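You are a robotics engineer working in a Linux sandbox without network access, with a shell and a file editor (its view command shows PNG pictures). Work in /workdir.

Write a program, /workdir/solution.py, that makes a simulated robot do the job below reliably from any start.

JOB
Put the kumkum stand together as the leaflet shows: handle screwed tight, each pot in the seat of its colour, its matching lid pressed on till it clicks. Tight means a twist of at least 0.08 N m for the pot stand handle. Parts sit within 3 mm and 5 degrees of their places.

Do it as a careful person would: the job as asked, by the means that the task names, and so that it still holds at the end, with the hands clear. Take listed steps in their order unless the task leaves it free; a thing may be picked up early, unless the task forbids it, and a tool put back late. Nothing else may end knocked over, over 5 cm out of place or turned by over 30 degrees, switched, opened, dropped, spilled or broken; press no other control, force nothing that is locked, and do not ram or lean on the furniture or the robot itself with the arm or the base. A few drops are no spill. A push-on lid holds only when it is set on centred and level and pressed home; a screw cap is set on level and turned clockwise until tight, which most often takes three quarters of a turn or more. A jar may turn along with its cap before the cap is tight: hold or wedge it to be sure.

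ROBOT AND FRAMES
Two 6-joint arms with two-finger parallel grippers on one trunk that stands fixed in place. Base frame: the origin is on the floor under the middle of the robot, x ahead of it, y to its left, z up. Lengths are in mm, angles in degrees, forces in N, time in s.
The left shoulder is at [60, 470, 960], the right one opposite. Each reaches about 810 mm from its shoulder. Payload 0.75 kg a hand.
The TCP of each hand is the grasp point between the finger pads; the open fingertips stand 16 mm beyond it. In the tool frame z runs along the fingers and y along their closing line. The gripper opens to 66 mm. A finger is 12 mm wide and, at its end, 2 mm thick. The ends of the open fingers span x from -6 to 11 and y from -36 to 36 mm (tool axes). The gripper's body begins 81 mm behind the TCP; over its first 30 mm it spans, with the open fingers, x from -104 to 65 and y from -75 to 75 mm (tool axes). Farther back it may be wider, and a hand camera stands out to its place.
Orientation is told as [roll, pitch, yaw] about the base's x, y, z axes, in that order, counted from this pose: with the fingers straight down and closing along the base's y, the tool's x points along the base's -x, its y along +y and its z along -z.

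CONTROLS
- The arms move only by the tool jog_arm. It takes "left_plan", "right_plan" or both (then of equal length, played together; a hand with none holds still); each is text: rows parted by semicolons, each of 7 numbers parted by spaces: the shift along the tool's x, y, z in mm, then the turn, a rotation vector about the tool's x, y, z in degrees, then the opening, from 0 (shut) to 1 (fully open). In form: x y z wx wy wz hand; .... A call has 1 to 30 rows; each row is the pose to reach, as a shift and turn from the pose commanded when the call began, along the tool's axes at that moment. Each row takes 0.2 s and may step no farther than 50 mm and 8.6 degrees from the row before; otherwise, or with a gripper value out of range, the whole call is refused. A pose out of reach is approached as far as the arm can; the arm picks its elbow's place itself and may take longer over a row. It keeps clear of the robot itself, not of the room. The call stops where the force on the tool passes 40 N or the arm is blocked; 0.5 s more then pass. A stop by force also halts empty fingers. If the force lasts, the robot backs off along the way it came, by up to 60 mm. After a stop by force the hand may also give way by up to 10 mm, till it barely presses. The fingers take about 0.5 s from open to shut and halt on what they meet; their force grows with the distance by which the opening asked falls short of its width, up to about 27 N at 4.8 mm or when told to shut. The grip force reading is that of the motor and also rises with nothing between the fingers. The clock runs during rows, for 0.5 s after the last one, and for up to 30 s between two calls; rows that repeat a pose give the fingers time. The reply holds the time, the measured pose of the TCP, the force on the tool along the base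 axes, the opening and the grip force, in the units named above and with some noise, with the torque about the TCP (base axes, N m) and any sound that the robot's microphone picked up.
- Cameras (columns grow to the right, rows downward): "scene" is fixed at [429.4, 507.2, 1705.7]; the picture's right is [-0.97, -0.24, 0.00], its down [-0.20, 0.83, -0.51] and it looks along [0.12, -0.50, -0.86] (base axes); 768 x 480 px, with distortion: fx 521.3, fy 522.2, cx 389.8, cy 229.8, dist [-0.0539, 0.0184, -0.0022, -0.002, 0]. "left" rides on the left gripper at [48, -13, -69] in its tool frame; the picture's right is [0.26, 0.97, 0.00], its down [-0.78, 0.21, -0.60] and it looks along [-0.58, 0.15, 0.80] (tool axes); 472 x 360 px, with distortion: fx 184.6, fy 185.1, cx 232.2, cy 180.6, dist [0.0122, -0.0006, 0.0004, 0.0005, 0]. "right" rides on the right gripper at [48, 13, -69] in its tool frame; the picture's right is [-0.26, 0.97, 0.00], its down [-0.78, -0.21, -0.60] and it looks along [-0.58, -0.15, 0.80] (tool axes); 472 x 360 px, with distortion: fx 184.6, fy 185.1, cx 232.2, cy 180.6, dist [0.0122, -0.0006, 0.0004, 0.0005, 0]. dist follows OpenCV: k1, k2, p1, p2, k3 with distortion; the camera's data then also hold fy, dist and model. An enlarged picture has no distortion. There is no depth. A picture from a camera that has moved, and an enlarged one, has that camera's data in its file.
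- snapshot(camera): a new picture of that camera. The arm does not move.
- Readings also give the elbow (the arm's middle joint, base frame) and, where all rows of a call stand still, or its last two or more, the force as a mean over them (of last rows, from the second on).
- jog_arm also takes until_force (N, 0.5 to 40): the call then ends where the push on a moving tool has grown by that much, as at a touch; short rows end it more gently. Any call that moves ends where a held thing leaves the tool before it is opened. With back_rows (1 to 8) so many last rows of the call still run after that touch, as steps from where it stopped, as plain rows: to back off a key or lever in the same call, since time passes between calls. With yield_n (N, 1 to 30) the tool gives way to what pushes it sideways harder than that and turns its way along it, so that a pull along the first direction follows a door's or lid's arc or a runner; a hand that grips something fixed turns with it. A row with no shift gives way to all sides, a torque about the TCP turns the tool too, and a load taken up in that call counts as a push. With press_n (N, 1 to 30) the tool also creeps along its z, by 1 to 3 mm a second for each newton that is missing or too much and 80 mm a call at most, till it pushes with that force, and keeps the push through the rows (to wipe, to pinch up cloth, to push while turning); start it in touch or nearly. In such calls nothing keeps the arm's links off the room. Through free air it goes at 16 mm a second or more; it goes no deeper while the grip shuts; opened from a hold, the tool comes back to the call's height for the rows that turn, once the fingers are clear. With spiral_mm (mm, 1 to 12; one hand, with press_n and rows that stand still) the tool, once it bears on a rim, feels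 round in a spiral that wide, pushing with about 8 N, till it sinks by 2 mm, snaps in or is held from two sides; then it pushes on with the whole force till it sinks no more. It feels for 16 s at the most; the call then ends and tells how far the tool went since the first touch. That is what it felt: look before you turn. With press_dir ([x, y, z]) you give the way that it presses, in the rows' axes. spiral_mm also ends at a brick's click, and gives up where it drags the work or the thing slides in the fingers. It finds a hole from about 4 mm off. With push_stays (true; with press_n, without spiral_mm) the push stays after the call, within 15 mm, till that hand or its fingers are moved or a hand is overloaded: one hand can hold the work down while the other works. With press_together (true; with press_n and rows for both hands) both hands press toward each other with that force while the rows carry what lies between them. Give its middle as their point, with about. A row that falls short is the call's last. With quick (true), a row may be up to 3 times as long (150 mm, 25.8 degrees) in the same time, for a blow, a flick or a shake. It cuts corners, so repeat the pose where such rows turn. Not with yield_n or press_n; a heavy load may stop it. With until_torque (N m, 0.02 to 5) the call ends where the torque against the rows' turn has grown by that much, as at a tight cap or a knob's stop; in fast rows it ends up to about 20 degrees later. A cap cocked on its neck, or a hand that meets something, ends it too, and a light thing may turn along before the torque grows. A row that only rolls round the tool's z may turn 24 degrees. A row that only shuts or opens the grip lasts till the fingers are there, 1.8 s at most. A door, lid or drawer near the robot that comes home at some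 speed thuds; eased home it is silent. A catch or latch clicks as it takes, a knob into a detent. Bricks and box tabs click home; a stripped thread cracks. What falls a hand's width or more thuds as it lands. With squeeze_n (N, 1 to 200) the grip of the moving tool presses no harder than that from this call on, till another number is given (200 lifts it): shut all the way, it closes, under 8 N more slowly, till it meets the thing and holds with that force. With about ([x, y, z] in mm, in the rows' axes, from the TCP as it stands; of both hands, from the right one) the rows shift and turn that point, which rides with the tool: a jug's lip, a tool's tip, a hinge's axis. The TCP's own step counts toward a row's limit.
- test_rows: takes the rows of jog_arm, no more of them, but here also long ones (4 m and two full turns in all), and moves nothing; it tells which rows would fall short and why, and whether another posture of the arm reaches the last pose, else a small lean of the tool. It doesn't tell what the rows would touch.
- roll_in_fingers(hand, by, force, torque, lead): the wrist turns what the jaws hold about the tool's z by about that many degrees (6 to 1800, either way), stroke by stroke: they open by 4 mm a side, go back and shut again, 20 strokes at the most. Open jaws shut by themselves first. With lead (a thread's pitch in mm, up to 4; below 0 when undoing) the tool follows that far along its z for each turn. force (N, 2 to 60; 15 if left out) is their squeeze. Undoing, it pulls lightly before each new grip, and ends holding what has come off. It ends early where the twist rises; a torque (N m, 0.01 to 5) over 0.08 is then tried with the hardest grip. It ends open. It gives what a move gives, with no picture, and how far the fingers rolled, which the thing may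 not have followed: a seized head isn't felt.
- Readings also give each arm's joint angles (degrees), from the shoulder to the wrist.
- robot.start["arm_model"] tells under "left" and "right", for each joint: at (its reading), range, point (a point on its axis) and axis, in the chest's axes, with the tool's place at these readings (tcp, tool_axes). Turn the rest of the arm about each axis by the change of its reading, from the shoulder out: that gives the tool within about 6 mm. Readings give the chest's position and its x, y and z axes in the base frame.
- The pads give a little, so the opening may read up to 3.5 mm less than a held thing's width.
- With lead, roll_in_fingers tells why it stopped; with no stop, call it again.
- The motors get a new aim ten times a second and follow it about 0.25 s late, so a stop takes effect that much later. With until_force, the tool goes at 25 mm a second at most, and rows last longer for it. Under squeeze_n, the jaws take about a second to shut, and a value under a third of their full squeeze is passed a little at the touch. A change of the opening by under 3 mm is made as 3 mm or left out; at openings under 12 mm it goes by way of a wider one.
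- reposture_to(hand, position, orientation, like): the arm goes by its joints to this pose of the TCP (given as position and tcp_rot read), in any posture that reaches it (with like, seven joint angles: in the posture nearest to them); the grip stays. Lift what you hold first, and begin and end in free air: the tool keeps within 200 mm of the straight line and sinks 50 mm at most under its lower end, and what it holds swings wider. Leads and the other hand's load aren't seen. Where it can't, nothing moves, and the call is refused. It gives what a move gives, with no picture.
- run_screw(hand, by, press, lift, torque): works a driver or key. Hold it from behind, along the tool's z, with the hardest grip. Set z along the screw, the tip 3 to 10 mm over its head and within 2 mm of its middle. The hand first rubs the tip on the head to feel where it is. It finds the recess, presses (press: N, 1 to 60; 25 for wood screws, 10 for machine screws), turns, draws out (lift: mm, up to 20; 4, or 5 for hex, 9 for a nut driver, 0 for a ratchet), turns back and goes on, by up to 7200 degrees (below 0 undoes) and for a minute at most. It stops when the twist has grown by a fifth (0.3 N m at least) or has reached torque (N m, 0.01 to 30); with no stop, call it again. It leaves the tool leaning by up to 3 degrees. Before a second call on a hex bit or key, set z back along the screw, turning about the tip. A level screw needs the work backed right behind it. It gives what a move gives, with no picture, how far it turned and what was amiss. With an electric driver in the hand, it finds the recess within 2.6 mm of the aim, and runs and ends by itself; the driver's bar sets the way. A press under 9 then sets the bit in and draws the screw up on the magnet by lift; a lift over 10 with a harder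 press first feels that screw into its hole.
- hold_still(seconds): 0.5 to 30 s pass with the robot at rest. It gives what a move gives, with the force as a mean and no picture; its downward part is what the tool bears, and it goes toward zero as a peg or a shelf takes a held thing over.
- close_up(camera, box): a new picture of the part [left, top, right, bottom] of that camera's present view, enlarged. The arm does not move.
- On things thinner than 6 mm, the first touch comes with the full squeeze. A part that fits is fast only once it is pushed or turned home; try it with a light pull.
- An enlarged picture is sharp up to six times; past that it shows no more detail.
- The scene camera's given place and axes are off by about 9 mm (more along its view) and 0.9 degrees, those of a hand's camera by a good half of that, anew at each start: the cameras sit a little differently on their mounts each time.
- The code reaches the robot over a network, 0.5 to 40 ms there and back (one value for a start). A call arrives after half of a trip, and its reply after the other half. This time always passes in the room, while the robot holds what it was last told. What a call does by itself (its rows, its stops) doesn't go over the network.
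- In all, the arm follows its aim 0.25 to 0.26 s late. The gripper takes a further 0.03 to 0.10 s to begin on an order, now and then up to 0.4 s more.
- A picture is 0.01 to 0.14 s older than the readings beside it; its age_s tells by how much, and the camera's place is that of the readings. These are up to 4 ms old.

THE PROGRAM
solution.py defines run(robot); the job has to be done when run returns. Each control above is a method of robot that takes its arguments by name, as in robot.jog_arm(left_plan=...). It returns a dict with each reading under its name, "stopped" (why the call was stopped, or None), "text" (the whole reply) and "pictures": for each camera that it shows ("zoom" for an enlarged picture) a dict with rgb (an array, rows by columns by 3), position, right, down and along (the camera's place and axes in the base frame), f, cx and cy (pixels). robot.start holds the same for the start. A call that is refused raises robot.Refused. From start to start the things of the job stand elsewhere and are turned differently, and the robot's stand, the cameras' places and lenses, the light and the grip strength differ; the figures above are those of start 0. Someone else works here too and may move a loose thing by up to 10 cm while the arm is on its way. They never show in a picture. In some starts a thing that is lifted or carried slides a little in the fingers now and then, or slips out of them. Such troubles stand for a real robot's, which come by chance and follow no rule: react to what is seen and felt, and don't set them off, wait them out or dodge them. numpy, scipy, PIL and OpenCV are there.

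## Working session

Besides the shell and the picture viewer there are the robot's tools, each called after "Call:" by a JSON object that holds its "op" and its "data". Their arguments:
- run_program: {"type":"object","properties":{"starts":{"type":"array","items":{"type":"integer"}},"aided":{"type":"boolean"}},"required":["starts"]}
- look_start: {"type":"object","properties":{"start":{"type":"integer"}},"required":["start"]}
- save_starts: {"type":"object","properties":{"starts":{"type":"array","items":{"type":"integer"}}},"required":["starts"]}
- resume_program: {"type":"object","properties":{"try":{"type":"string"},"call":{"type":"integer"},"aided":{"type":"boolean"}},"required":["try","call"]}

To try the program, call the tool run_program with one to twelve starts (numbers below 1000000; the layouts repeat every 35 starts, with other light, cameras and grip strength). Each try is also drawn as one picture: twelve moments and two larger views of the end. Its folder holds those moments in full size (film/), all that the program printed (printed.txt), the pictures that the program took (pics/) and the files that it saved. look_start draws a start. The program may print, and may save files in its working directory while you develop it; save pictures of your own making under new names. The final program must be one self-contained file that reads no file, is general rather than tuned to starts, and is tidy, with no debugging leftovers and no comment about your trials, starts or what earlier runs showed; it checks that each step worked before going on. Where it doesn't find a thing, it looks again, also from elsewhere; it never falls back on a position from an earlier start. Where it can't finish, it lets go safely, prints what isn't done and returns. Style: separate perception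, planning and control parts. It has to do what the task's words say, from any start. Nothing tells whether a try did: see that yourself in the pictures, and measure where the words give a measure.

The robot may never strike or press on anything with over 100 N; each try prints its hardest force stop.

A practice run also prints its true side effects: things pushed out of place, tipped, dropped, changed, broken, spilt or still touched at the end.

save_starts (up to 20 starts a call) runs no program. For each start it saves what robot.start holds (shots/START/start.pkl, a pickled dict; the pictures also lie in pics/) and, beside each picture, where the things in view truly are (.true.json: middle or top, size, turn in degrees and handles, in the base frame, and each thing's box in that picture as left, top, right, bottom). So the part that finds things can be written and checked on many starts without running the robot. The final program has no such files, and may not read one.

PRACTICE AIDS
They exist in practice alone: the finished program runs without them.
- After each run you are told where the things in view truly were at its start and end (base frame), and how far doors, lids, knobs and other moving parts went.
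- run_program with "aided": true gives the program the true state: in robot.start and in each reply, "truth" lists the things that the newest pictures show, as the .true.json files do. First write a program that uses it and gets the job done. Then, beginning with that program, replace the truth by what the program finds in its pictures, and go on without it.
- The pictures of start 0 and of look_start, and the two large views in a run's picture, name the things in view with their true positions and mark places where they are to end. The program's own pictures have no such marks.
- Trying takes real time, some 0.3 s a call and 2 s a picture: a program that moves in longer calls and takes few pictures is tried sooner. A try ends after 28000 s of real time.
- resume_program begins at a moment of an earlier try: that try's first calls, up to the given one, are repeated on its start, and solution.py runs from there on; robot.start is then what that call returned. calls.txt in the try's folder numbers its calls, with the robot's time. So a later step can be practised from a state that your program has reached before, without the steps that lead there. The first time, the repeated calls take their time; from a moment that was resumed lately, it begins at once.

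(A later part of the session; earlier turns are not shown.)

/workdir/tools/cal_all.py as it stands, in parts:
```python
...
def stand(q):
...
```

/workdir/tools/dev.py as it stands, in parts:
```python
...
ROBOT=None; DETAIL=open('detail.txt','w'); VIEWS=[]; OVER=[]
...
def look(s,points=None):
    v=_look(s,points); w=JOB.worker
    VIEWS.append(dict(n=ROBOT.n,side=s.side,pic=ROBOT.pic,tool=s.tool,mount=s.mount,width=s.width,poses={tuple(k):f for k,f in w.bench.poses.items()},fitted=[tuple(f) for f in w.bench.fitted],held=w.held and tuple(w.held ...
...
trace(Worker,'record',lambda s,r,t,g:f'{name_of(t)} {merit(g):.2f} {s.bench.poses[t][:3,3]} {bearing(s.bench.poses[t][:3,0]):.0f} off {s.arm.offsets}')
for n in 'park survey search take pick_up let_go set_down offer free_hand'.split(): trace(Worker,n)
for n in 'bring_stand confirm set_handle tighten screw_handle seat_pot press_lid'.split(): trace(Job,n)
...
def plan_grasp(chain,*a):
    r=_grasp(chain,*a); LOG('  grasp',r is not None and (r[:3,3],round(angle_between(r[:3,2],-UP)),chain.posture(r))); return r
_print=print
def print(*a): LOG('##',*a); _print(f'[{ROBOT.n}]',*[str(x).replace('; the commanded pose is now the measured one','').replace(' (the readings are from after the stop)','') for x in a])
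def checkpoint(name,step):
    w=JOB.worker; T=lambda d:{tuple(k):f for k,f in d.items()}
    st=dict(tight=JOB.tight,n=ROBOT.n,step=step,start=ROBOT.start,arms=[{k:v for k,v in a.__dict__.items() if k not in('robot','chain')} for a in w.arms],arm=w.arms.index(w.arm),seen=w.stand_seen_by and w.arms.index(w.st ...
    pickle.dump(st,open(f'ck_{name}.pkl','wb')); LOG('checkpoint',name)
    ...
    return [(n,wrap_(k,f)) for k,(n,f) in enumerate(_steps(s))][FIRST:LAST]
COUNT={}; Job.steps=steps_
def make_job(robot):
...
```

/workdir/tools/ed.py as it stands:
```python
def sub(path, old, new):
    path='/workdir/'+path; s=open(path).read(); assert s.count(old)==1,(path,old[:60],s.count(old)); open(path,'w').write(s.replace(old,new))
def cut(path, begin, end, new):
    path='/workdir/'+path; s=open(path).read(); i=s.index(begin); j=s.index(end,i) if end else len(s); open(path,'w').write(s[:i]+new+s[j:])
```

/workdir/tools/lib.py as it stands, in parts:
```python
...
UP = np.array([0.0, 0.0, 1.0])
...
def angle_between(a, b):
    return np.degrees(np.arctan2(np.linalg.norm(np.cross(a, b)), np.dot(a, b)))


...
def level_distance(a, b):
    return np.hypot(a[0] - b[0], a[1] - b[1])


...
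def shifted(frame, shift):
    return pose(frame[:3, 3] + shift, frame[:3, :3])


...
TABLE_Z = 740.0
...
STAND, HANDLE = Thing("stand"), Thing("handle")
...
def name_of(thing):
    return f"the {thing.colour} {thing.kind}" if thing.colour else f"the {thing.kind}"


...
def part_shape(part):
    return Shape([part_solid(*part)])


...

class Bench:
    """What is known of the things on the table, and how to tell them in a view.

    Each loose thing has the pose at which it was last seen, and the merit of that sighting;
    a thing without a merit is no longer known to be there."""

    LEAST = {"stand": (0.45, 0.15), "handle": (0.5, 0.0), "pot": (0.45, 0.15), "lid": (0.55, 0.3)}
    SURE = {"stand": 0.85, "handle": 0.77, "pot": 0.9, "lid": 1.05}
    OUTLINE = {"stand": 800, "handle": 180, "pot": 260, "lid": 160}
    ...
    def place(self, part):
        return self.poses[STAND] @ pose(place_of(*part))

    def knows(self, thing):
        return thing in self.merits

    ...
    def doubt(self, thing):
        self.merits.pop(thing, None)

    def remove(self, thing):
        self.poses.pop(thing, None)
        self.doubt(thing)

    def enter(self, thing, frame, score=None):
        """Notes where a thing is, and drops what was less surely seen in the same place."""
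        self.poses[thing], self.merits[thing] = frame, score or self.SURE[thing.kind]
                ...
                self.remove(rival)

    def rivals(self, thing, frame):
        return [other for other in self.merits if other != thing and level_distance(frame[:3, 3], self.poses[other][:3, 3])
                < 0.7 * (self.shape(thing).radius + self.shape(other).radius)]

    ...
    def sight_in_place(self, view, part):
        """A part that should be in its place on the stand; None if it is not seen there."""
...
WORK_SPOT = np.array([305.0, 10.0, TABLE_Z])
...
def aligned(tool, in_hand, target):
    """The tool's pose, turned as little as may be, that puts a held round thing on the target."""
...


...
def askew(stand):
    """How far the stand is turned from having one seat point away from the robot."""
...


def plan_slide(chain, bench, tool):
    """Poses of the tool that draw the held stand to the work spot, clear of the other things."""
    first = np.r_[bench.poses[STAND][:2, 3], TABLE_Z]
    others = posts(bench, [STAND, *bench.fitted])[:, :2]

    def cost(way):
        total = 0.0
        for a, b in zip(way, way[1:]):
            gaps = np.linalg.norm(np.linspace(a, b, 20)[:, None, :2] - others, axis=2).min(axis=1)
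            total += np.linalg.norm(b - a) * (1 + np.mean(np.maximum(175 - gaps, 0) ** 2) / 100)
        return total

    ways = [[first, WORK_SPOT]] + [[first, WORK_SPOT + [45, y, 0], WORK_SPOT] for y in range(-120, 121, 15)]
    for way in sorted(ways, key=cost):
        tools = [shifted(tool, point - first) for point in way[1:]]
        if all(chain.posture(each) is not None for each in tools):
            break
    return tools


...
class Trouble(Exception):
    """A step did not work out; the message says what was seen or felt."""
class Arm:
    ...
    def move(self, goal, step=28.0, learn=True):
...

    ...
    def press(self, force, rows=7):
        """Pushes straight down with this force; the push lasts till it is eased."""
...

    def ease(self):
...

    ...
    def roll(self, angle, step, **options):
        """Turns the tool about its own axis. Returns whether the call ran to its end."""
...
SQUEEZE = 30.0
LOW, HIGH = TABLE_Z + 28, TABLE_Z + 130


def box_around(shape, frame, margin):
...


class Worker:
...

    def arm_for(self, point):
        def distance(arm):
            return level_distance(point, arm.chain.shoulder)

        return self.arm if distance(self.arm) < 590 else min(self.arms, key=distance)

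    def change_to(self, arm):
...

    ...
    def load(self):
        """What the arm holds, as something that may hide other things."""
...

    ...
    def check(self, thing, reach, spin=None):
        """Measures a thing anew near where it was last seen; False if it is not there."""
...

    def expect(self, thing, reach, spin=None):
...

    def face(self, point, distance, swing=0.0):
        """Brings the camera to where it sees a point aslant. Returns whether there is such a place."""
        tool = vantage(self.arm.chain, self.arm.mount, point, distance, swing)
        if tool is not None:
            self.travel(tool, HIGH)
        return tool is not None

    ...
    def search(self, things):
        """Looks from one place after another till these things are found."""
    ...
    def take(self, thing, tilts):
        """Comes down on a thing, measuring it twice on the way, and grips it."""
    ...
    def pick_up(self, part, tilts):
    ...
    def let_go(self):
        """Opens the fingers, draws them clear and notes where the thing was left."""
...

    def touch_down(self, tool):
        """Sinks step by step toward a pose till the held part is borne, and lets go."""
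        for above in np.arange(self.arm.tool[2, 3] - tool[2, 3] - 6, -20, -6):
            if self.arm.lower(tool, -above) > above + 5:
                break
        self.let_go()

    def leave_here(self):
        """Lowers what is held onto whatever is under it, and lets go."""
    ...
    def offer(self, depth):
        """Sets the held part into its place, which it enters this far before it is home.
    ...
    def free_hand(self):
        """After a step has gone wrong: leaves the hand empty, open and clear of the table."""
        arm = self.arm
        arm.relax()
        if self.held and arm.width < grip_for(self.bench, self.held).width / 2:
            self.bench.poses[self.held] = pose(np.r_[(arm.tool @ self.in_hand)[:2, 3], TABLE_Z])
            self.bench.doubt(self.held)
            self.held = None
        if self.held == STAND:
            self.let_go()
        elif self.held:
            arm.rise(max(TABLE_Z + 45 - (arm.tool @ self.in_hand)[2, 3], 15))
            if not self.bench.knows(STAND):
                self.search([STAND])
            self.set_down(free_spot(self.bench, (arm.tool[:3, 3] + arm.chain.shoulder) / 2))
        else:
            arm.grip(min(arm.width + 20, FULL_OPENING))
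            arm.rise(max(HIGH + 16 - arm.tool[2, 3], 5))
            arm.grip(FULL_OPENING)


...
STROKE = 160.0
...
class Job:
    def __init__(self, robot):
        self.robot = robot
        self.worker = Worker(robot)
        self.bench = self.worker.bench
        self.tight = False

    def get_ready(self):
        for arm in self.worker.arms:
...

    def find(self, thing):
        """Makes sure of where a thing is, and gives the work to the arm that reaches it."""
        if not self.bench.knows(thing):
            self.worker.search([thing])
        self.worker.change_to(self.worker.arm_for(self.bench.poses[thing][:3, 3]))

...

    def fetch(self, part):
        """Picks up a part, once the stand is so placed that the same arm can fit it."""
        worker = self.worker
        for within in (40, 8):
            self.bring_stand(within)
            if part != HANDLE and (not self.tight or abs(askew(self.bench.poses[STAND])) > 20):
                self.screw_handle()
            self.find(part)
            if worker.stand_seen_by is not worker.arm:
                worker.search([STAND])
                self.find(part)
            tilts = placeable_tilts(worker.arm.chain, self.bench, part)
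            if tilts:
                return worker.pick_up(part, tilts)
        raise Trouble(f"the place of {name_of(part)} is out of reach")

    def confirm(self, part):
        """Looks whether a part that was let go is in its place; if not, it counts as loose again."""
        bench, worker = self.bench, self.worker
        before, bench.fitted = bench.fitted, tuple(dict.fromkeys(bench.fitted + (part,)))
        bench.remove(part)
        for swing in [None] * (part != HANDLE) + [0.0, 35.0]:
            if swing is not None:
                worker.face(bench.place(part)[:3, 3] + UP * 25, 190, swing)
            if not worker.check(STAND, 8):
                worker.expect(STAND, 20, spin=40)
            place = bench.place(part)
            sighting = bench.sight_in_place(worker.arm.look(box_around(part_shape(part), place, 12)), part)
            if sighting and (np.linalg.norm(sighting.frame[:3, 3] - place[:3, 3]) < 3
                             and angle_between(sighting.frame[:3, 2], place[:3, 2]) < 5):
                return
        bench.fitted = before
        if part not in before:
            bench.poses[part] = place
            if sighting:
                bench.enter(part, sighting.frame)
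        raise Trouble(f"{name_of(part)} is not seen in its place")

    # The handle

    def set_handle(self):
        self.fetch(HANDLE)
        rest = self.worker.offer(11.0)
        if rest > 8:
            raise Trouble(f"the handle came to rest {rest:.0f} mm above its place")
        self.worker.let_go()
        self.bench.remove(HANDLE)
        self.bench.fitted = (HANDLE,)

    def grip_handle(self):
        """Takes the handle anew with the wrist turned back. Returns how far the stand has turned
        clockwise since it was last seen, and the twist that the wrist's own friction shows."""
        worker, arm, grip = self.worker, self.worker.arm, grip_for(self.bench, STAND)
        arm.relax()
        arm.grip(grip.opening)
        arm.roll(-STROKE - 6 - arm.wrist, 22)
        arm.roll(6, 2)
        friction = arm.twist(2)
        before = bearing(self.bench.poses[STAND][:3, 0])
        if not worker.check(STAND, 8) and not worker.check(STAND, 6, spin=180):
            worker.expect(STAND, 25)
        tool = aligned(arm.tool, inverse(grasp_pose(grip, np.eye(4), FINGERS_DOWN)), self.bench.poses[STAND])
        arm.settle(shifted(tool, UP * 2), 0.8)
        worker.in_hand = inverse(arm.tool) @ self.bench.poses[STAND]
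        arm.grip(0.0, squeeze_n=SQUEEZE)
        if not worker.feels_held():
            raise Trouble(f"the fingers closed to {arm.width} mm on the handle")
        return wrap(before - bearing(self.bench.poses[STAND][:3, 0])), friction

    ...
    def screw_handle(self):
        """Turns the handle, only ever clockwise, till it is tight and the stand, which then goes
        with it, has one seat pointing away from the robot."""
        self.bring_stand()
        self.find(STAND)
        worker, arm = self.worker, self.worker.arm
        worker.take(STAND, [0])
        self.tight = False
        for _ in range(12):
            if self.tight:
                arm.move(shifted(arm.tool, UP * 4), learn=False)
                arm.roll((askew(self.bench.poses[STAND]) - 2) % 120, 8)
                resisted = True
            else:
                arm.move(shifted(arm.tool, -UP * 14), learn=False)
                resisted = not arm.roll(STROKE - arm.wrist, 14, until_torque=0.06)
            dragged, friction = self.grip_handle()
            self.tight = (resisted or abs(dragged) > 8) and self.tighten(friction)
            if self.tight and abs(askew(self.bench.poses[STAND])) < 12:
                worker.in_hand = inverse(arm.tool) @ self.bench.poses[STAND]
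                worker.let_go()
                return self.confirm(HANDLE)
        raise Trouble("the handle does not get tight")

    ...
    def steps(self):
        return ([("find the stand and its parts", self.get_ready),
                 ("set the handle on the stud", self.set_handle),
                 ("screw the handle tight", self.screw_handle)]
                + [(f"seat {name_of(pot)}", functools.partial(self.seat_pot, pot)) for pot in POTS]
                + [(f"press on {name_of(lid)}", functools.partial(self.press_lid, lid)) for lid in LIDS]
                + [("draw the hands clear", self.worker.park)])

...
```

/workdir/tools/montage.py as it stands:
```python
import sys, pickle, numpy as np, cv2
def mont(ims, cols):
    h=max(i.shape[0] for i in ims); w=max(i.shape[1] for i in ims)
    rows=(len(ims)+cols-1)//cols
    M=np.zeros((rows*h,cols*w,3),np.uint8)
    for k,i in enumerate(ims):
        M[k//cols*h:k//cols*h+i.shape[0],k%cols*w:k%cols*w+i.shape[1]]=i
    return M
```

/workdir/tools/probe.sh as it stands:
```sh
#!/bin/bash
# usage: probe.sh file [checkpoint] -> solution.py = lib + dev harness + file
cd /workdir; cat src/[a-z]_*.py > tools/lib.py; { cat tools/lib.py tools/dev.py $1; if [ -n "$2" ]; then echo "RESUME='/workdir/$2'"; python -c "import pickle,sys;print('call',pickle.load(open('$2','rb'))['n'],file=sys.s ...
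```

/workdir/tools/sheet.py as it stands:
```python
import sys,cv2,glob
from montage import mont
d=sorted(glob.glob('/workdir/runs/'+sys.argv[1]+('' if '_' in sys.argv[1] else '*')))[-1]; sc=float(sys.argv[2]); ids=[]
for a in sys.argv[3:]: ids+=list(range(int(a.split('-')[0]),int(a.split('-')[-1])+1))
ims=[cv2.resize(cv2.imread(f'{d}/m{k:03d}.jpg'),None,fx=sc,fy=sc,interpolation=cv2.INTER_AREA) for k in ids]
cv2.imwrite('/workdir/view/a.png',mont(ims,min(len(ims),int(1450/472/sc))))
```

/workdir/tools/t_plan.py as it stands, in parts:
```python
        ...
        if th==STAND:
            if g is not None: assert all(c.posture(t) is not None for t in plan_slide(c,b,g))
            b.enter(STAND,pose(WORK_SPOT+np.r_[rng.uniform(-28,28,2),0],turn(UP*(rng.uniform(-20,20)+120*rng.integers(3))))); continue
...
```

```bash
cd /workdir/tools && cat ed.py && cat > e1.py <<'EOF'
from ed import *
G='g_task'
sub(G,'''    def arm_for(self, point):
        def distance(arm):
            return level_distance(point, arm.chain.shoulder)

        return self.arm if distance(self.arm) < 590 else min(self.arms, key=distance)
''','''    def arm_for(self, point, reach=590):
        """The working arm if a point is within this reach of it, or else the nearer one."""
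        def distance(arm):
            return level_distance(point, arm.chain.shoulder)

        return self.arm if distance(self.arm) < reach else min(self.arms, key=distance)
''')
sub(G,'''    def touch_down(self, tool):''','''    def carry_stand(self):
        """Lifts the stand just off the table and sets it down on the work spot."""
        self.take(STAND, range(16, 50, 4))
        tools = plan_carry(self.arm.chain, self.bench, self.arm.tool)
        for tool in tools:
            self.arm.move(shifted(tool, UP * STAND_LIFT), step=14.0, learn=False)
        self.touch_down(tools[-1])
        self.expect(STAND, 15, spin=30)

    def touch_down(self, tool):''')
sub(G,'''        if self.held == STAND:
            self.let_go()
''','''        if self.held == STAND:
            self.leave_here()
''')
cut(G,'    def find(self, thing):','    def fetch(self, part):','''    def find(self, thing, reach=590):
        """Makes sure of where a thing is, and gives the work to the arm that reaches it."""
        if not self.bench.knows(thing):
            self.worker.search([thing])
        self.worker.change_to(self.worker.arm_for(self.bench.poses[thing][:3, 3], reach))

    def bring_stand(self, within):
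        """Brings the stand to where both arms reach all its seats from above. A handle that is
        on it but not yet screwed in is put aside first."""
        bench, worker = self.bench, self.worker
        if not bench.knows(STAND):
            worker.search([STAND])
        if level_distance(bench.poses[STAND][:3, 3], WORK_SPOT) < within:
            return
        self.find(STAND)
        if HANDLE in bench.fitted and not self.threaded:
            bench.loosen(HANDLE, bench.place(HANDLE))
        if bench.knows(HANDLE) and STAND in bench.rivals(HANDLE, bench.poses[HANDLE]):
            worker.pick_up(HANDLE, range(12, 42, 4))
            worker.free_hand()
        self.tight = False
        worker.carry_stand()

''')
sub(G,'''        self.tight = False

    def get_ready''','''        self.threaded = self.tight = False

    def get_ready''')
sub(G,'''abs(askew(self.bench.poses[STAND])) > 20):
                self.screw_handle()''','''abs(askew(self.bench.poses[STAND])) > 20):
                self.fit_handle()''')
cut(G,'    def confirm(self, part):','    def grip_handle(self):','''    def confirm(self, part):
        """Looks whether a part that was let go is in its place; if not, it counts as loose again."""
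        bench, worker = self.bench, self.worker
        bench.fit(part)
        for swing in [None] * (part != HANDLE) + [0.0, 35.0, -35.0]:
            if swing is not None:
                worker.face(bench.place(part)[:3, 3] + UP * 25, 190, swing)
            if not worker.check(STAND, 8):
                worker.expect(STAND, 20, spin=40)
            sighting = worker.sight_in_place(part)
            if sighting and is_home(sighting.frame, bench.place(part)):
                return
        if part != HANDLE or not self.tight:
            bench.loosen(part, sighting.frame if sighting else bench.place(part))
            if not sighting:
                bench.doubt(part)
        raise Trouble(f"{name_of(part)} is not seen in its place")

    # The handle

    def fit_handle(self):
        self.find(STAND, 545)
        if plan_grasp(self.worker.arm.chain, self.bench, STAND, [0]) is None:
            self.bring_stand(8)
        if HANDLE not in self.bench.fitted:
            self.set_handle()
        self.screw_handle()

    def set_handle(self):
        self.threaded = False
        self.fetch(HANDLE)
        rest = self.worker.offer(11.0)
        if rest > 8:
            raise Trouble(f"the handle came to rest {rest:.0f} mm above its place")
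        self.worker.let_go()
        self.bench.fit(HANDLE)

''')
sub(G,'''            worker.expect(STAND, 25)
        tool = aligned(''','''            worker.expect(STAND, 25)
        sighting = worker.sight_in_place(HANDLE)
        if not (sighting and is_home(sighting.frame, self.bench.place(HANDLE), 1.5)):
            worker.held = None
            worker.free_hand()
            self.confirm(HANDLE)
            raise Trouble("the handle was not seen between the fingers")
        tool = aligned(''')
cut(G,'        self.bring_stand()\n        self.find(STAND)\n        worker, arm','            dragged, friction','''        self.find(STAND, 545)
        worker, arm = self.worker, self.worker.arm
        worker.take(STAND, [0])
        self.tight = False
        for _ in range(12):
            if self.tight:
                arm.move(shifted(arm.tool, UP * 4), learn=False)
                arm.roll((askew(self.bench.poses[STAND]) - 2) % 120, 8)
                resisted = True
            else:
                arm.press(6)
                resisted = not arm.roll(STROKE - arm.wrist, 14, until_torque=0.06, press_n=6)
                arm.ease()
''')
sub(G,'''            dragged, friction = self.grip_handle()
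''','''            dragged, friction = self.grip_handle()
            self.threaded = True
''')
sub(G,'''                 ("set the handle on the stud", self.set_handle),
                 ("screw the handle tight", self.screw_handle)]''','''                 ("screw the handle on tight", self.fit_handle)]''')
sub(G,'''    def face(self, point''','''    def sight_in_place(self, part):
        return self.bench.sight_in_place(self.arm.look(box_around(part_shape(part), self.bench.place(part), 12)), part)

    def face(self, point''')
sub(G,'''LOW, HIGH = TABLE_Z + 28, TABLE_Z + 130
''','''STAND_LIFT = 24.0
LOW, HIGH = TABLE_Z + 28, TABLE_Z + 130
''')
sub('c_vision','''    def rivals(self, thing, frame):''','''    def fit(self, part):
        """From now on the part counts as a piece of the stand."""
        self.remove(part)
        self.fitted = tuple(dict.fromkeys(self.fitted + (part,)))

    def loosen(self, part, frame):
        self.fitted = tuple(other for other in self.fitted if other != part)
        self.enter(part, frame)

    def rivals(self, thing, frame):''')
sub('c_vision','''class Bench:''','''def is_home(frame, place, slack=1.0):
    return (np.linalg.norm(frame[:3, 3] - place[:3, 3]) < 3 * slack
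            and angle_between(frame[:3, 2], place[:3, 2]) < 5 * slack)


class Bench:''')
sub('e_planning','''def plan_slide(chain, bench, tool):
    """Poses of the tool that draw the held stand to the work spot, clear of the other things."""''','''def plan_carry(chain, bench, tool):
    """Poses of the tool that take the held stand to the work spot, clear of the other things."""''')
sub('e_planning','''        tools = [shifted(tool, point - first) for point in way[1:]]''','''        tools = [shifted(tool, point - first) for point in way]''')
EOF
python e1.py; cd ..; sed -i 's/dict(tight=JOB.tight,/dict(tight=JOB.tight,threaded=JOB.threaded,/; s/j.tight=st.get(.tight.,False);/j.tight=st.get("tight",False); j.threaded=st.get("threaded",False);/; s/offer free_hand/offer free_hand carry_stand/' tools/dev.py; sed -i 's/plan_slide/plan_carry/' tools/t_plan.py; tools/probe.sh tools/none.py; python tools/smoke.py
```

```text
def sub(path, old, new):
    path='/workdir/'+path; s=open(path).read(); assert s.count(old)==1,(path,old[:60],s.count(old)); open(path,'w').write(s.replace(old,new))
def cut(path, begin, end, new):
    path='/workdir/'+path; s=open(path).read(); i=s.index(begin); j=s.index(end,i) if end else len(s); open(path,'w').write(s[:i]+new+s[j:])Traceback (most recent call last):
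  File "/workdir/tools/e1.py", line 3, in <module>
    sub(G,'''    def arm_for(self, point):
    ~~~^^^^^^^^^^^^^^^^^^^^^^^^^^^^^^^^^^^
            def distance(arm):
            ^^^^^^^^^^^^^^^^^^
    ...<8 lines>...
            return self.arm if distance(self.arm) < reach else min(self.arms, key=distance)
            ^^^^^^^^^^^^^^^^^^^^^^^^^^^^^^^^^^^^^^^^^^^^^^^^^^^^^^^^^^^^^^^^^^^^^^^^^^^^^^^
    ''')
    ^^^^
  File "/workdir/tools/ed.py", line 2, in sub
    path='/workdir/'+path; s=open(path).read(); assert s.count(old)==1,(path,old[:60],s.count(old)); open(path,'w').write(s.replace(old,new))
                             ~~~~^^^^^^
FileNotFoundError: [Errno 2] No such file or directory: '/workdir/g_task'
Traceback (most recent call last):
  File "/workdir/tools/smoke.py", line 4, in <module>
    g=runpy.run_path('/workdir/solution.py')
  File "/workdir/solution.py", line 1766, in <module>
    for n in 'park survey search take pick_up let_go set_down offer free_hand carry_stand'.split(): trace(Worker,n)
                                                                                                    ~~~~~^^^^^^^^^^
  File "/workdir/solution.py", line 1754, in trace
    f=getattr(cls,name)
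AttributeError: type object 'Worker' has no attribute 'carry_stand'
```

```bash
cd /workdir/tools && sed -i "s#path='/workdir/'+path;#path='/workdir/'+(path if '.' in path else 'src/'+path+'.py');#" ed.py && python e1.py; cd ..; tools/probe.sh tools/none.py; python tools/smoke.py
```

```text
unbound set()first jog ok
```

Call:
{"op": "run_program", "data": {"starts": [3,8,9,11]}}

```text
start 3: the program ran to its end; ended at 1360 s after 822 calls; force stops 0; side effects: none; picture: runs/035_start3/film.png
truly, at the start (base frame, mm): three-seat pot stand middle [539.0, 15.0, 754.0], turned -77.0 degrees; red powder pot middle [474.0, 276.0, 762.0], turned -73.0 degrees; yellow powder pot middle [548.0, 298.0, 762.0], turned -73.0 degrees; green powder pot middle [500.0, 190.0, 762.0], turned -73.0 degrees; pot stand handle middle [545.0, -244.0, 791.0], turned -93.0 degrees; red pot lid middle [467.0, -240.0, 763.0], turned -93.0 degrees; yellow pot lid middle [473.0, -150.0, 763.0], turned -93.0 degrees; green pot lid middle [551.0, -154.0, 763.0], turned -93.0 degrees; pot lid tray middle [508.0, -197.0, 748.0], turned -93.0 degrees; powder pot tray middle [523.0, 244.0, 746.0], turned -73.0 degrees
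truly, at the end (base frame, mm): three-seat pot stand middle [323.0, 11.0, 754.0], turned -57.0 degrees; red powder pot middle [474.0, 276.0, 762.0], turned -73.0 degrees; yellow powder pot middle [548.0, 298.0, 762.0], turned -73.0 degrees; green powder pot middle [500.0, 190.0, 762.0], turned -73.0 degrees; pot stand handle middle [322.0, 1.0, 806.0], turned -156.0 degrees; red pot lid middle [467.0, -239.0, 763.0], turned -94.0 degrees; yellow pot lid middle [472.0, -150.0, 763.0], turned -94.0 degrees; green pot lid middle [550.0, -155.0, 763.0], turned -94.0 degrees; powder pot tray middle [523.0, 244.0, 746.0], turned -73.0 degrees; pot lid tray middle [507.0, -197.0, 748.0], turned -94.0 degrees
[155] Trouble: the handle is not seen in its place
[313] Trouble: the handle could not be found
[472] Trouble: the handle could not be found
[503] Trouble: the handle is not seen where it was
[659] Trouble: the handle could not be found
[815] Trouble: the handle could not be found
[822] Not done: screw the handle on tight; seat the red pot; seat the yellow pot; seat the green pot; press on the green lid; press on the yellow lid; press on the red lid; draw the hands clear
[822] real 898

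start 8: the program ran to its end; ended at 1177 s after 723 calls; force stops 1, the hardest at 40 N; side effects: none; picture: runs/035_start8/film.png
truly, at the start (base frame, mm): three-seat pot stand middle [513.0, 33.0, 754.0], turned -92.0 degrees; red powder pot middle [475.0, 294.0, 762.0], turned -93.0 degrees; yellow powder pot middle [553.0, 290.0, 762.0], turned -93.0 degrees; green powder pot middle [470.0, 204.0, 762.0], turned -93.0 degrees; pot stand handle middle [561.0, -237.0, 791.0], turned -98.0 degrees; red pot lid middle [484.0, -226.0, 763.0], turned -98.0 degrees; yellow pot lid middle [496.0, -137.0, 763.0], turned -98.0 degrees; green pot lid middle [573.0, -147.0, 763.0], turned -98.0 degrees; pot lid tray middle [528.0, -187.0, 748.0], turned -98.0 degrees; powder pot tray middle [510.0, 247.0, 746.0], turned -93.0 degrees; kumkum stand leaflet middle [760.0, 3.0, 873.0], turned -83.0 degrees
truly, at the end (base frame, mm): three-seat pot stand middle [317.0, 5.0, 754.0], turned -91.0 degrees; red powder pot middle [278.0, 52.0, 768.0], turned -154.0 degrees; yellow powder pot middle [276.0, -40.0, 768.0], turned -38.0 degrees; green powder pot middle [357.0, 4.0, 768.0], turned 118.0 degrees; pot stand handle middle [304.0, 5.0, 803.0], turned -69.0 degrees; red pot lid middle [254.0, -360.0, 758.0], turned 99.0 degrees; yellow pot lid middle [276.0, -40.0, 797.0], turned -83.0 degrees; green pot lid middle [357.0, 4.0, 797.0], turned 21.0 degrees; powder pot tray middle [511.0, 247.0, 746.0], turned -93.0 degrees; pot lid tray middle [527.0, -187.0, 748.0], turned -98.0 degrees
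[63] Trouble: the stand is not seen where it was
[501] Trouble: the red lid is not seen in the fingers
[512] Trouble: the right arm stopped: stopped in row 7 (right hand): the force on the tool passed its limit at 40 N
[527] Trouble: the red lid is out of reach
[592] Trouble: the red lid is out of reach
[655] Trouble: the red lid is out of reach
[716] Trouble: the red lid is out of reach
[723] Not done: press on the red lid; draw the hands clear
[723] real 885

start 9: the program ran to its end; ended at 927 s after 608 calls; force stops 3, the hardest at 55 N; side effects: yellow pot lid is still touched; picture: runs/035_start9/film.png
truly, at the start (base frame, mm): three-seat pot stand middle [580.0, 10.0, 754.0], turned -88.0 degrees; red powder pot middle [529.0, 252.0, 762.0], turned -91.0 degrees; yellow powder pot middle [607.0, 250.0, 762.0], turned -91.0 degrees; green powder pot middle [527.0, 162.0, 762.0], turned -91.0 degrees; pot stand handle middle [594.0, -298.0, 791.0], turned -97.0 degrees; red pot lid middle [516.0, -288.0, 763.0], turned -97.0 degrees; yellow pot lid middle [527.0, -199.0, 763.0], turned -97.0 degrees; green pot lid middle [605.0, -209.0, 763.0], turned -97.0 degrees; pot lid tray middle [559.0, -248.0, 748.0], turned -97.0 degrees
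truly, at the end (base frame, mm): three-seat pot stand middle [323.0, -1.0, 754.0], turned 161.0 degrees; red powder pot middle [379.0, 22.0, 768.0], turned 156.0 degrees; yellow powder pot middle [353.0, -348.0, 888.0], turned 102.0 degrees; green powder pot middle [311.0, -39.0, 768.0], turned -29.0 degrees; pot stand handle middle [327.0, 11.0, 803.0], turned -171.0 degrees; red pot lid middle [512.0, -289.0, 763.0], turned -98.0 degrees; yellow pot lid middle [352.0, -349.0, 916.0], turned 73.0 degrees; green pot lid middle [311.0, -39.0, 797.0], turned -66.0 degrees; pot lid tray middle [556.0, -250.0, 748.0], turned -98.0 degrees; powder pot tray middle [566.0, 206.0, 746.0], turned -91.0 degrees
[77] Trouble: the right arm stopped: stopped in row 4 (right hand): the held thing left the tool
[483] Trouble: the yellow lid is not seen in its place
[576] Trouble: the yellow lid does not click
[582] Trouble: the right arm stopped: stopped in row 4 (right hand): the force on the tool passed its limit at 55 N
[586] Trouble: the right arm stopped: stopped in row 3 (right hand): the force on the tool passed its limit at 52 N
[588] Trouble: the yellow lid cannot be set down
[590] Trouble: the yellow lid cannot be set down
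[592] Trouble: the yellow lid cannot be set down
[594] Trouble: the yellow lid cannot be set down
[605] Trouble: the right arm stopped: stopped in row 5 (right hand): the force on the tool passed its limit at 48 N
[608] Not done: press on the yellow lid; press on the red lid; draw the hands clear
[608] real 762

start 11: the program ran to its end; ended at 991 s after 643 calls; force stops 0; side effects: none; picture: runs/035_start11/film.png
truly, at the start (base frame, mm): three-seat pot stand middle [528.0, -17.0, 754.0], turned -86.0 degrees; red powder pot middle [481.0, 243.0, 762.0], turned -93.0 degrees; yellow powder pot middle [559.0, 238.0, 762.0], turned -93.0 degrees; green powder pot middle [476.0, 153.0, 762.0], turned -93.0 degrees; pot stand handle middle [579.0, -307.0, 791.0], turned -96.0 degrees; red pot lid middle [502.0, -299.0, 763.0], turned -96.0 degrees; yellow pot lid middle [511.0, -209.0, 763.0], turned -96.0 degrees; green pot lid middle [589.0, -218.0, 763.0], turned -96.0 degrees; pot lid tray middle [544.0, -258.0, 748.0], turned -96.0 degrees; powder pot tray middle [517.0, 195.0, 746.0], turned -93.0 degrees
truly, at the end (base frame, mm): three-seat pot stand middle [320.0, 16.0, 754.0], turned -89.0 degrees; red powder pot middle [481.0, 243.0, 762.0], turned -93.0 degrees; yellow powder pot middle [559.0, 238.0, 762.0], turned -93.0 degrees; green powder pot middle [476.0, 153.0, 762.0], turned -93.0 degrees; pot stand handle middle [319.0, 15.0, 806.0], turned -133.0 degrees; red pot lid middle [500.0, -299.0, 763.0], turned -96.0 degrees; yellow pot lid middle [510.0, -210.0, 763.0], turned -97.0 degrees; green pot lid middle [588.0, -218.0, 763.0], turned -96.0 degrees; pot lid tray middle [543.0, -259.0, 748.0],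 turned -97.0 degrees; powder pot tray middle [517.0, 195.0, 746.0], turned -93.0 degrees
[140] Trouble: the handle is not seen in its place
[190] Trouble: the handle is not seen where it was
[355] Trouble: the handle is not seen where it was
[519] Trouble: the handle is not seen where it was
[572] Trouble: the handle is not seen where it was
[637] Trouble: the handle is not seen where it was
[643] Not done: screw the handle on tight; seat the red pot; seat the yellow pot; seat the green pot; press on the green lid; press on the yellow lid; press on the red lid; draw the hands clear
[643] real 694
```

```bash
cd /workdir && cat tools/log.sh; W=130 tools/log.sh 035_start11 100 192 "route|grasp|settle|grip " | cut -c1-150 | head -60
```

```text
#!/bin/bash
# usage: log.sh RUN_START from to [grep -v pattern]
D=$(ls -d /workdir/runs/$1 | tail -1)/detail.txt
awk -F'[][]' -v a=$2 -v b=$3 '$2>=a && $2<=b' $D | grep -vE "checkpoint|!! stopped|^\[[0-9]+\] m[0-9]+ .* p(0\.0[0-9]|-0).* l[0-9]+ at .*XX|${4:-ZZZZ}" | sed -E 's/np.float64//g; s/array//g; s/ off \[.*//; s/([0-9]\.[0-9]{2})[0-9]+/\1/g; s/ +/ /g; s/\[ /[/g' | cut -c1-${W:-130}
[102] m87 stand s0.67 p0.83 l1524 at [307. 9.7 740.3] d [0.8 -1. 0.3 -0.9 0.2 -0.3]
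[102] record the stand 1.08 [306.9 10.3 740.2] -0
[104] m88 stand s0.63 p0.80 l1362 at [306.2 10.7 739.7] d [-0.8 0.4 -0.5 0.2 -0.1 0.1]
[104] record the stand 1.03 [306.2 11.4 739.8] -0
[110] press 6 [308.2 17.9 826.4] [1.51, 2.54, 4.29]
[112] press 1 [317.2 12.8 825.2] [-1.12, -1.73, 2.47]
[118] twist -0.01 (2,) wrist -160
[119] m89 stand s0.70 p0.60 l1020 at [305.4 13.4 739.8] d [-0.8 2. 0. 0.3 -0.2 0.1]
[119] record the stand 1.00 [305.3 13.7 739.9] 0
[120] m90 None r12 s0.36 p0.25 l246 at [306.2 13.5 756.5] d [1. -0.3 -0.1 -0.2 -0.6 0. ]
[120] m91 None r12 s0.44 p0.25 l218 at [321.2 14.4 760.6] d [15.9 0.7 4. 1.3 -0.9 -0. ]
[120] > free_hand 
[124] > confirm the handle
[129] m92 stand s0.64 p0.84 l1858 at [306.2 14.1 740.1] d [0.9 0.4 0.2 0.5 0.2 0.2]
[129] record the stand 1.06 [306.2 13.9 740. ] 0
[130] m93 None r12 s0.37 p0.25 l302 at [305.8 12.1 757.6] d [-0.4 -1.7 0.9 -1.6 0.5 0. ]
[130] m94 None r12 s0.37 p0.25 l295 at [300.1 6.9 752.3] d [-6.1 -6.9 -4.4 -1.1 0.3 -0. ]
[134] m95 stand s0.69 p0.62 l1762 at [305.5 13.7 739.5] d [-0.7 -0.2 -0.5 -0.6 0.1 -0.2]
[134] record the stand 1.00 [305.7 14. 739.6] 0
[135] m96 None r12 s0.42 p0.25 l304 at [305.1 12.5 757. ] d [-0.6 -1.6 0.6 -1.4 0.3 0. ]
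[135] m97 None r12 s0.43 p0.25 l301 at [306.3 13. 756.6] d [0.6 -1.1 0.2 -1.3 0.5 -0. ]
[139] m98 stand s0.68 p0.80 l1770 at [306.4 14.4 740.9] d [0.8 0.4 1.3 0.8 -0.4 0.2]
[139] record the stand 1.08 [306.1 13.9 740.6] 0
[140] m99 None r12 s0.38 p0.25 l300 at [304.3 13.4 758.1] d [-1.8 -0.3 0.8 -0.2 1.4 0. ]
[140] m100 None r12 s0.39 p0.25 l284 at [317.8 15. 757.8] d [11.7 1.2 0.5 1.4 -1.1 0.1]
[140] ## Trouble: the handle is not seen in its place
[140] > free_hand 
[144] > set_handle 
[144] > bring_stand 
[144] > search ['handle']
[144] > survey ['handle'] [306. 13.7 745. ]
[147] m101 None r12 s0.37 p0.25 l272 at [328.6 17.9 753.4] d [-7.4 -10.9 8.4 -1. 0.4 0.3]
[147] m102 None r12 s0.37 p0.25 l254 at [257.6 -80.2 756.2] d [-3.5 -0.9 11.2 0. -0.6 3.1]
[147] m103 None r12 s0.34 p0.25 l302 at [304.4 -55.5 755. ] d [-16.6 -18.3 10. -1.2 -0.5 0.1]
[147] m104 None r12 s0.33 p0.25 l283 at [347.9 53. 748.3] d [-3.2 -2.8 3.3 1. -0.4 -0.2]
[148] m105 None r12 s0.36 p0.25 l252 at [256.2 -83.7 762.1] d [-1.3 -3.5 5.9 0.9 -0.5 -1.6]
[148] > survey ['handle'] [306. 13.7 745. ]
[151] m106 None r12 s0.34 p0.25 l272 at [295.4 -80.6 740. ] d [1.4 1.6 -5. -2.3 0.1 -0. ]
[151] m107 None r12 s0.34 p0.25 l246 at [325.6 51.9 738.4] d [-1.4 14.1 -6.6 -0. 1.2 -8.5]
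[151] m108 None r12 s0.41 p0.25 l194 at [273.5 -27.9 747.9] d [-2.5 6.3 2.9 1.5 -0.1 -0.1]
[151] m109 None r12 s0.39 p0.25 l220 at [435.9 134.3 736.4] d [0.8 15.5 -8.6 1.8 2.2 -0.2]
[152] m110 None r12 s0.36 p0.25 l193 at [436.5 123.1 747.9] d [0.6 -11.2 11.6 2.8 -1.3 -2. ]
[152] > survey ['handle'] [510. 220. 745.]
[152] > park 
[157] m111 None r12 s0.30 p0.25 l294 at [745.8 215.4 739.9] d [13.8 -4.6 -5.1 -0.9 1.2 -7.3]
[157] m112 None r12 s0.34 p0.25 l308 at [454.2 287.1 751.1] d [-10.8 1.1 6.1 -0.9 -0.6 -0.2]
[157] m113 None r12 s0.37 p0.25 l290 at [765.3 61.7 730.2] d [33.3 -23.3 -14.8 -2. 1.1 2.6]
[157] m114 None r12 s0.31 p0.25 l288 at [719.9 36.7 753.5] d [-12.1 8.7 8.5 0.5 0.2 -0. ]
[157] > survey ['handle'] [510. -240. 745.]
[157] > park 
[162] m115 None r12 s0.38 p0.25 l294 at [466.8 -337.6 742.3] d [1.8 -1.6 -2.7 -1.3 0.1 3.4]
[162] m116 None r12 s0.30 p0.25 l296 at [706. -233.2 746.7] d [7. 3.8 1.7 2.4 -1.3 -0.2]
[162] m117 None r12 s0.24 p0.25 l289 at [700.1 -85.9 751.8] d [-16.9 -10.9 6.8 -1.2 0.3 -11.2]
[162] m118 None r12 s0.35 p0.25 l271 at [487.3 -335.7 742.5] d [1.3 0.3 -2.5 -0.5 -4.5 3.8]
[163] m119 None r12 s0.35 p0.25 l298 at [466.9 -337.1 743.1] d [0.1 0.5 0.8 0.1 0.2 -2.6]
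[163] > survey ['handle'] [510. -10. 745.]
[166] m120 None r12 s0.34 p0.25 l199 at [365.1 -43.9 753.1] d [2.1 -3.9 8.1 1.6 0.8 0. ]
[166] m121 None r12 s0.50 p0.25 l132 at [474.9 -171.8 756.4] d [0.9 0.2 11.4 0.5 -3.1 -1.1]
[166] m122 None r12 s0.42 p0.25 l283 at [712.7 47.8 751.1] d [-13.3 -5.2 6.1 2.8 -2.3 -0.1]
[166] m123 None r12 s0.35 p0.25 l232 at [719.7 146.9 759.5] d [-12.3 -17.1 14.5 -3.7 -0.3 0.2]
```

```bash
cd /workdir/tools && python sheet.py 035_start11 0.7 90 93 96 99
```

```text
(no output)
```

View /workdir/view/a.png

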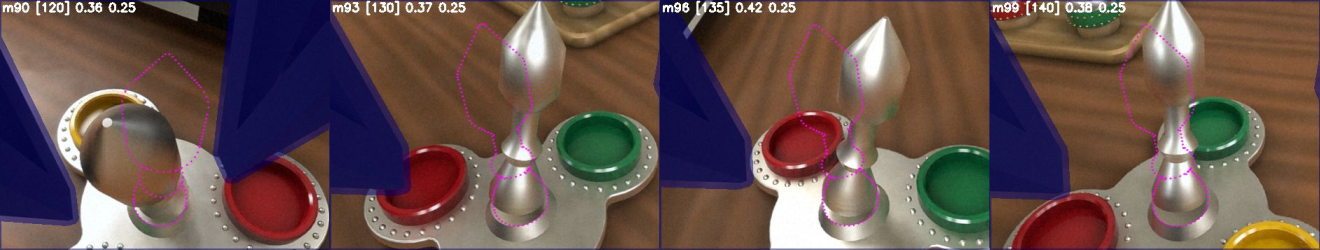

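```bash
cd /workdir && python - <<'EOF'
s=open('tools/dev.py').read()
s=s.replace("COUNT={};","""_screw=Job.screw_handle
def screw_(s):
    COUNT['s']=COUNT.get('s',0)+1; checkpoint(f"s_{COUNT['s']}",1); _screw(s)
Job.screw_handle=screw_
def truth(*names):
    a=JOB.worker.arm; T={t['name']:t for t in ROBOT.snapshot(camera=a.side)['truth']}; return [T.get(n) for n in names]
def htruth():
    h,s=truth('pot stand handle','three-seat pot stand')
    if not(h and s): return None
    d=np.array(h['middle'])-s['middle']; return f"h {d} turn {h['turn']:.0f} stand {s['turn']:.0f}"
COUNT={};""")
open('tools/dev.py','w').write(s)
EOF
python -c "
import json,glob;print(json.load(open(glob.glob('shots/*/pics/*scene.true.json')[0]))[0] if glob.glob('shots/*/pics/*scene.true.json') else glob.glob('shots/0/*'))" 2>&1 | cut -c1-400; ls shots/0 shots/0/pics | head
```

```text
Traceback (most recent call last):
  File "<string>", line 2, in <module>
    import json,glob;print(json.load(open(glob.glob('shots/*/pics/*scene.true.json')[0]))[0] if glob.glob('shots/*/pics/*scene.true.json') else glob.glob('shots/0/*'))
                           ~~~~~~~~~~~~~~~~~~~~~~~~~~~~~~~~~~~~~~~~~~~~~~~~~~~~~~~~~~~~~~^^^
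KeyError: 0
shots/0:
pics
start.pkl

shots/0/pics:
000_left.json
000_left.png
000_left.true.json
000_right.json
000_right.png
```

```bash
cd /workdir && python -c "
import json,glob;d=json.load(open('shots/0/pics/000_scene.true.json'));print(str(d)[:500])"; grep -n "truth" tools/*.py | grep -v dev.py | head -3 | cut -c1-220
```

```text
{'time_s': 0.0, 'things': [{'name': 'three-seat pot stand', 'centre': [553.0, 32.0, 754.0], 'size': [154.0, 142.0, 28.0], 'yaw': -115.0, 'tilt': 0, 'foot_top_z': [740.0, 768.0], 'box': [355, 236, 420, 302]}, {'name': 'red powder pot', 'centre': [536.0, 302.0, 762.0], 'size': [47.0, 47.0, 35.0], 'yaw': -96.0, 'tilt': 0, 'foot_top_z': [745.0, 780.0], 'box': [344, 375, 372, 403]}, {'name': 'yellow powder pot', 'centre': [613.0, 294.0, 762.0], 'size': [47.0, 47.0, 35.0], 'yaw': -96.0, 'tilt': 0, 'fo
tools/geo.py:17:def truth(s):
tools/t_det.py:6:    st=pickle.load(open(f'../shots/{s}/start.pkl','rb')); T=geo.truth(s); out=[]
```

```bash
cd /workdir && python - <<'EOF'
s=open('tools/dev.py').read()
a=s.index('def truth('); b=s.index('COUNT={};')
s=s[:a]+'''def truth(*names):
    a=JOB.worker.arm; T=ROBOT.snapshot(camera=a.side)['truth']; T=T['things'] if isinstance(T,dict) else T
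    T={t['name']:t for t in T}; return [T.get(n) for n in names]
def htruth():
    h,s=truth('pot stand handle','three-seat pot stand')
    if not(h and s): return None
    return f"h {h['centre']} tilt {h['tilt']} yaw {h['yaw']:.0f} z {h['foot_top_z'][0]} stand {s['centre'][:2]} {s['yaw']:.0f}"
'''+s[b:]
open('tools/dev.py','w').write(s)
EOF
cat > tools/p8.py <<'EOF'
def probe(j):
    w=j.worker; b=w.bench; j.find(STAND,545); j.bring_stand(8); j.set_handle(); checkpoint('set',1); a=w.arm
    _print(ROBOT.n,'set',htruth())
    w.take(STAND,[0]); _print('taken',a.tool[:3,3],a.wrist,htruth())
    a.press(6); _print('press',a.tool[:3,3],htruth())
    for k in range(5):
        a.roll(25,14,press_n=6); _print(round(a.wrist),a.tool[:3,3],htruth())
EOF
tools/probe.sh tools/p8.py runs/035_start11/ck_1_1.pkl
```

```text
call 37
```

Call:
{"op": "resume_program", "data": {"try": "035_start11", "call": 37, "aided": true}}

```text
start 11: the program ran to its end; ended at 188 s after 85 calls; force stops 0; side effects: pot handle is still touched; picture: runs/036_start11/film.png
truly, at the start (base frame, mm): three-seat pot stand middle [528.0, -17.0, 754.0], turned -86.0 degrees; red powder pot middle [481.0, 243.0, 762.0], turned -93.0 degrees; yellow powder pot middle [559.0, 238.0, 762.0], turned -93.0 degrees; green powder pot middle [476.0, 153.0, 762.0], turned -93.0 degrees; pot stand handle middle [579.0, -307.0, 791.0], turned -96.0 degrees; red pot lid middle [502.0, -299.0, 763.0], turned -96.0 degrees; yellow pot lid middle [511.0, -209.0, 763.0], turned -96.0 degrees; green pot lid middle [589.0, -218.0, 763.0], turned -96.0 degrees; pot lid tray middle [544.0, -258.0, 748.0], turned -96.0 degrees; powder pot tray middle [517.0, 195.0, 746.0], turned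 -93.0 degrees
truly, at the end (base frame, mm): three-seat pot stand middle [320.0, 17.0, 755.0], turned -88.0 degrees; red powder pot middle [481.0, 243.0, 762.0], turned -93.0 degrees; yellow powder pot middle [559.0, 238.0, 762.0], turned -93.0 degrees; green powder pot middle [476.0, 153.0, 762.0], turned -93.0 degrees; pot stand handle middle [307.0, 17.0, 807.0], turned -180.0 degrees; red pot lid middle [499.0, -298.0, 763.0], turned -97.0 degrees; yellow pot lid middle [510.0, -209.0, 763.0], turned -97.0 degrees; green pot lid middle [587.0, -218.0, 763.0], turned -97.0 degrees; powder pot tray middle [517.0, 195.0, 746.0], turned -93.0 degrees; pot lid tray middle [542.0, -258.0, 748.0], turned -97.0 degrees
98 set h [306.0, 16.0, 807.0] tilt 0 yaw -55 z 761.0 stand [320.0, 16.0] -88
taken [305.1  13.8 824.5] 0.764972591242812 h [306.0, 16.0, 807.0] tilt 0 yaw -55 z 761.0 stand [320.0, 16.0] -88
press [305.2  13.9 824.5] h [306.0, 16.0, 807.0] tilt 0 yaw -55 z 761.0 stand [320.0, 16.0] -88
25 [305.6  13.6 824.4] h [306.0, 16.0, 807.0] tilt 0 yaw -80 z 761.0 stand [320.0, 16.0] -88
50 [306.1  13.5 824.3] h [307.0, 16.0, 807.0] tilt 0 yaw -105 z 761.0 stand [320.0, 16.0] -88
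75 [306.3  13.2 824.4] h [307.0, 17.0, 807.0] tilt 1 yaw -130 z 761.0 stand [320.0, 16.0] -88
100 [306.4  13.2 824.6] h [307.0, 17.0, 807.0] tilt 1 yaw -155 z 761.0 stand [320.0, 16.0] -88
125 [306.1  13.1 824.7] h [307.0, 17.0, 807.0] tilt 1 yaw -180 z 761.0 stand [320.0, 17.0] -88
[122] real 90
```

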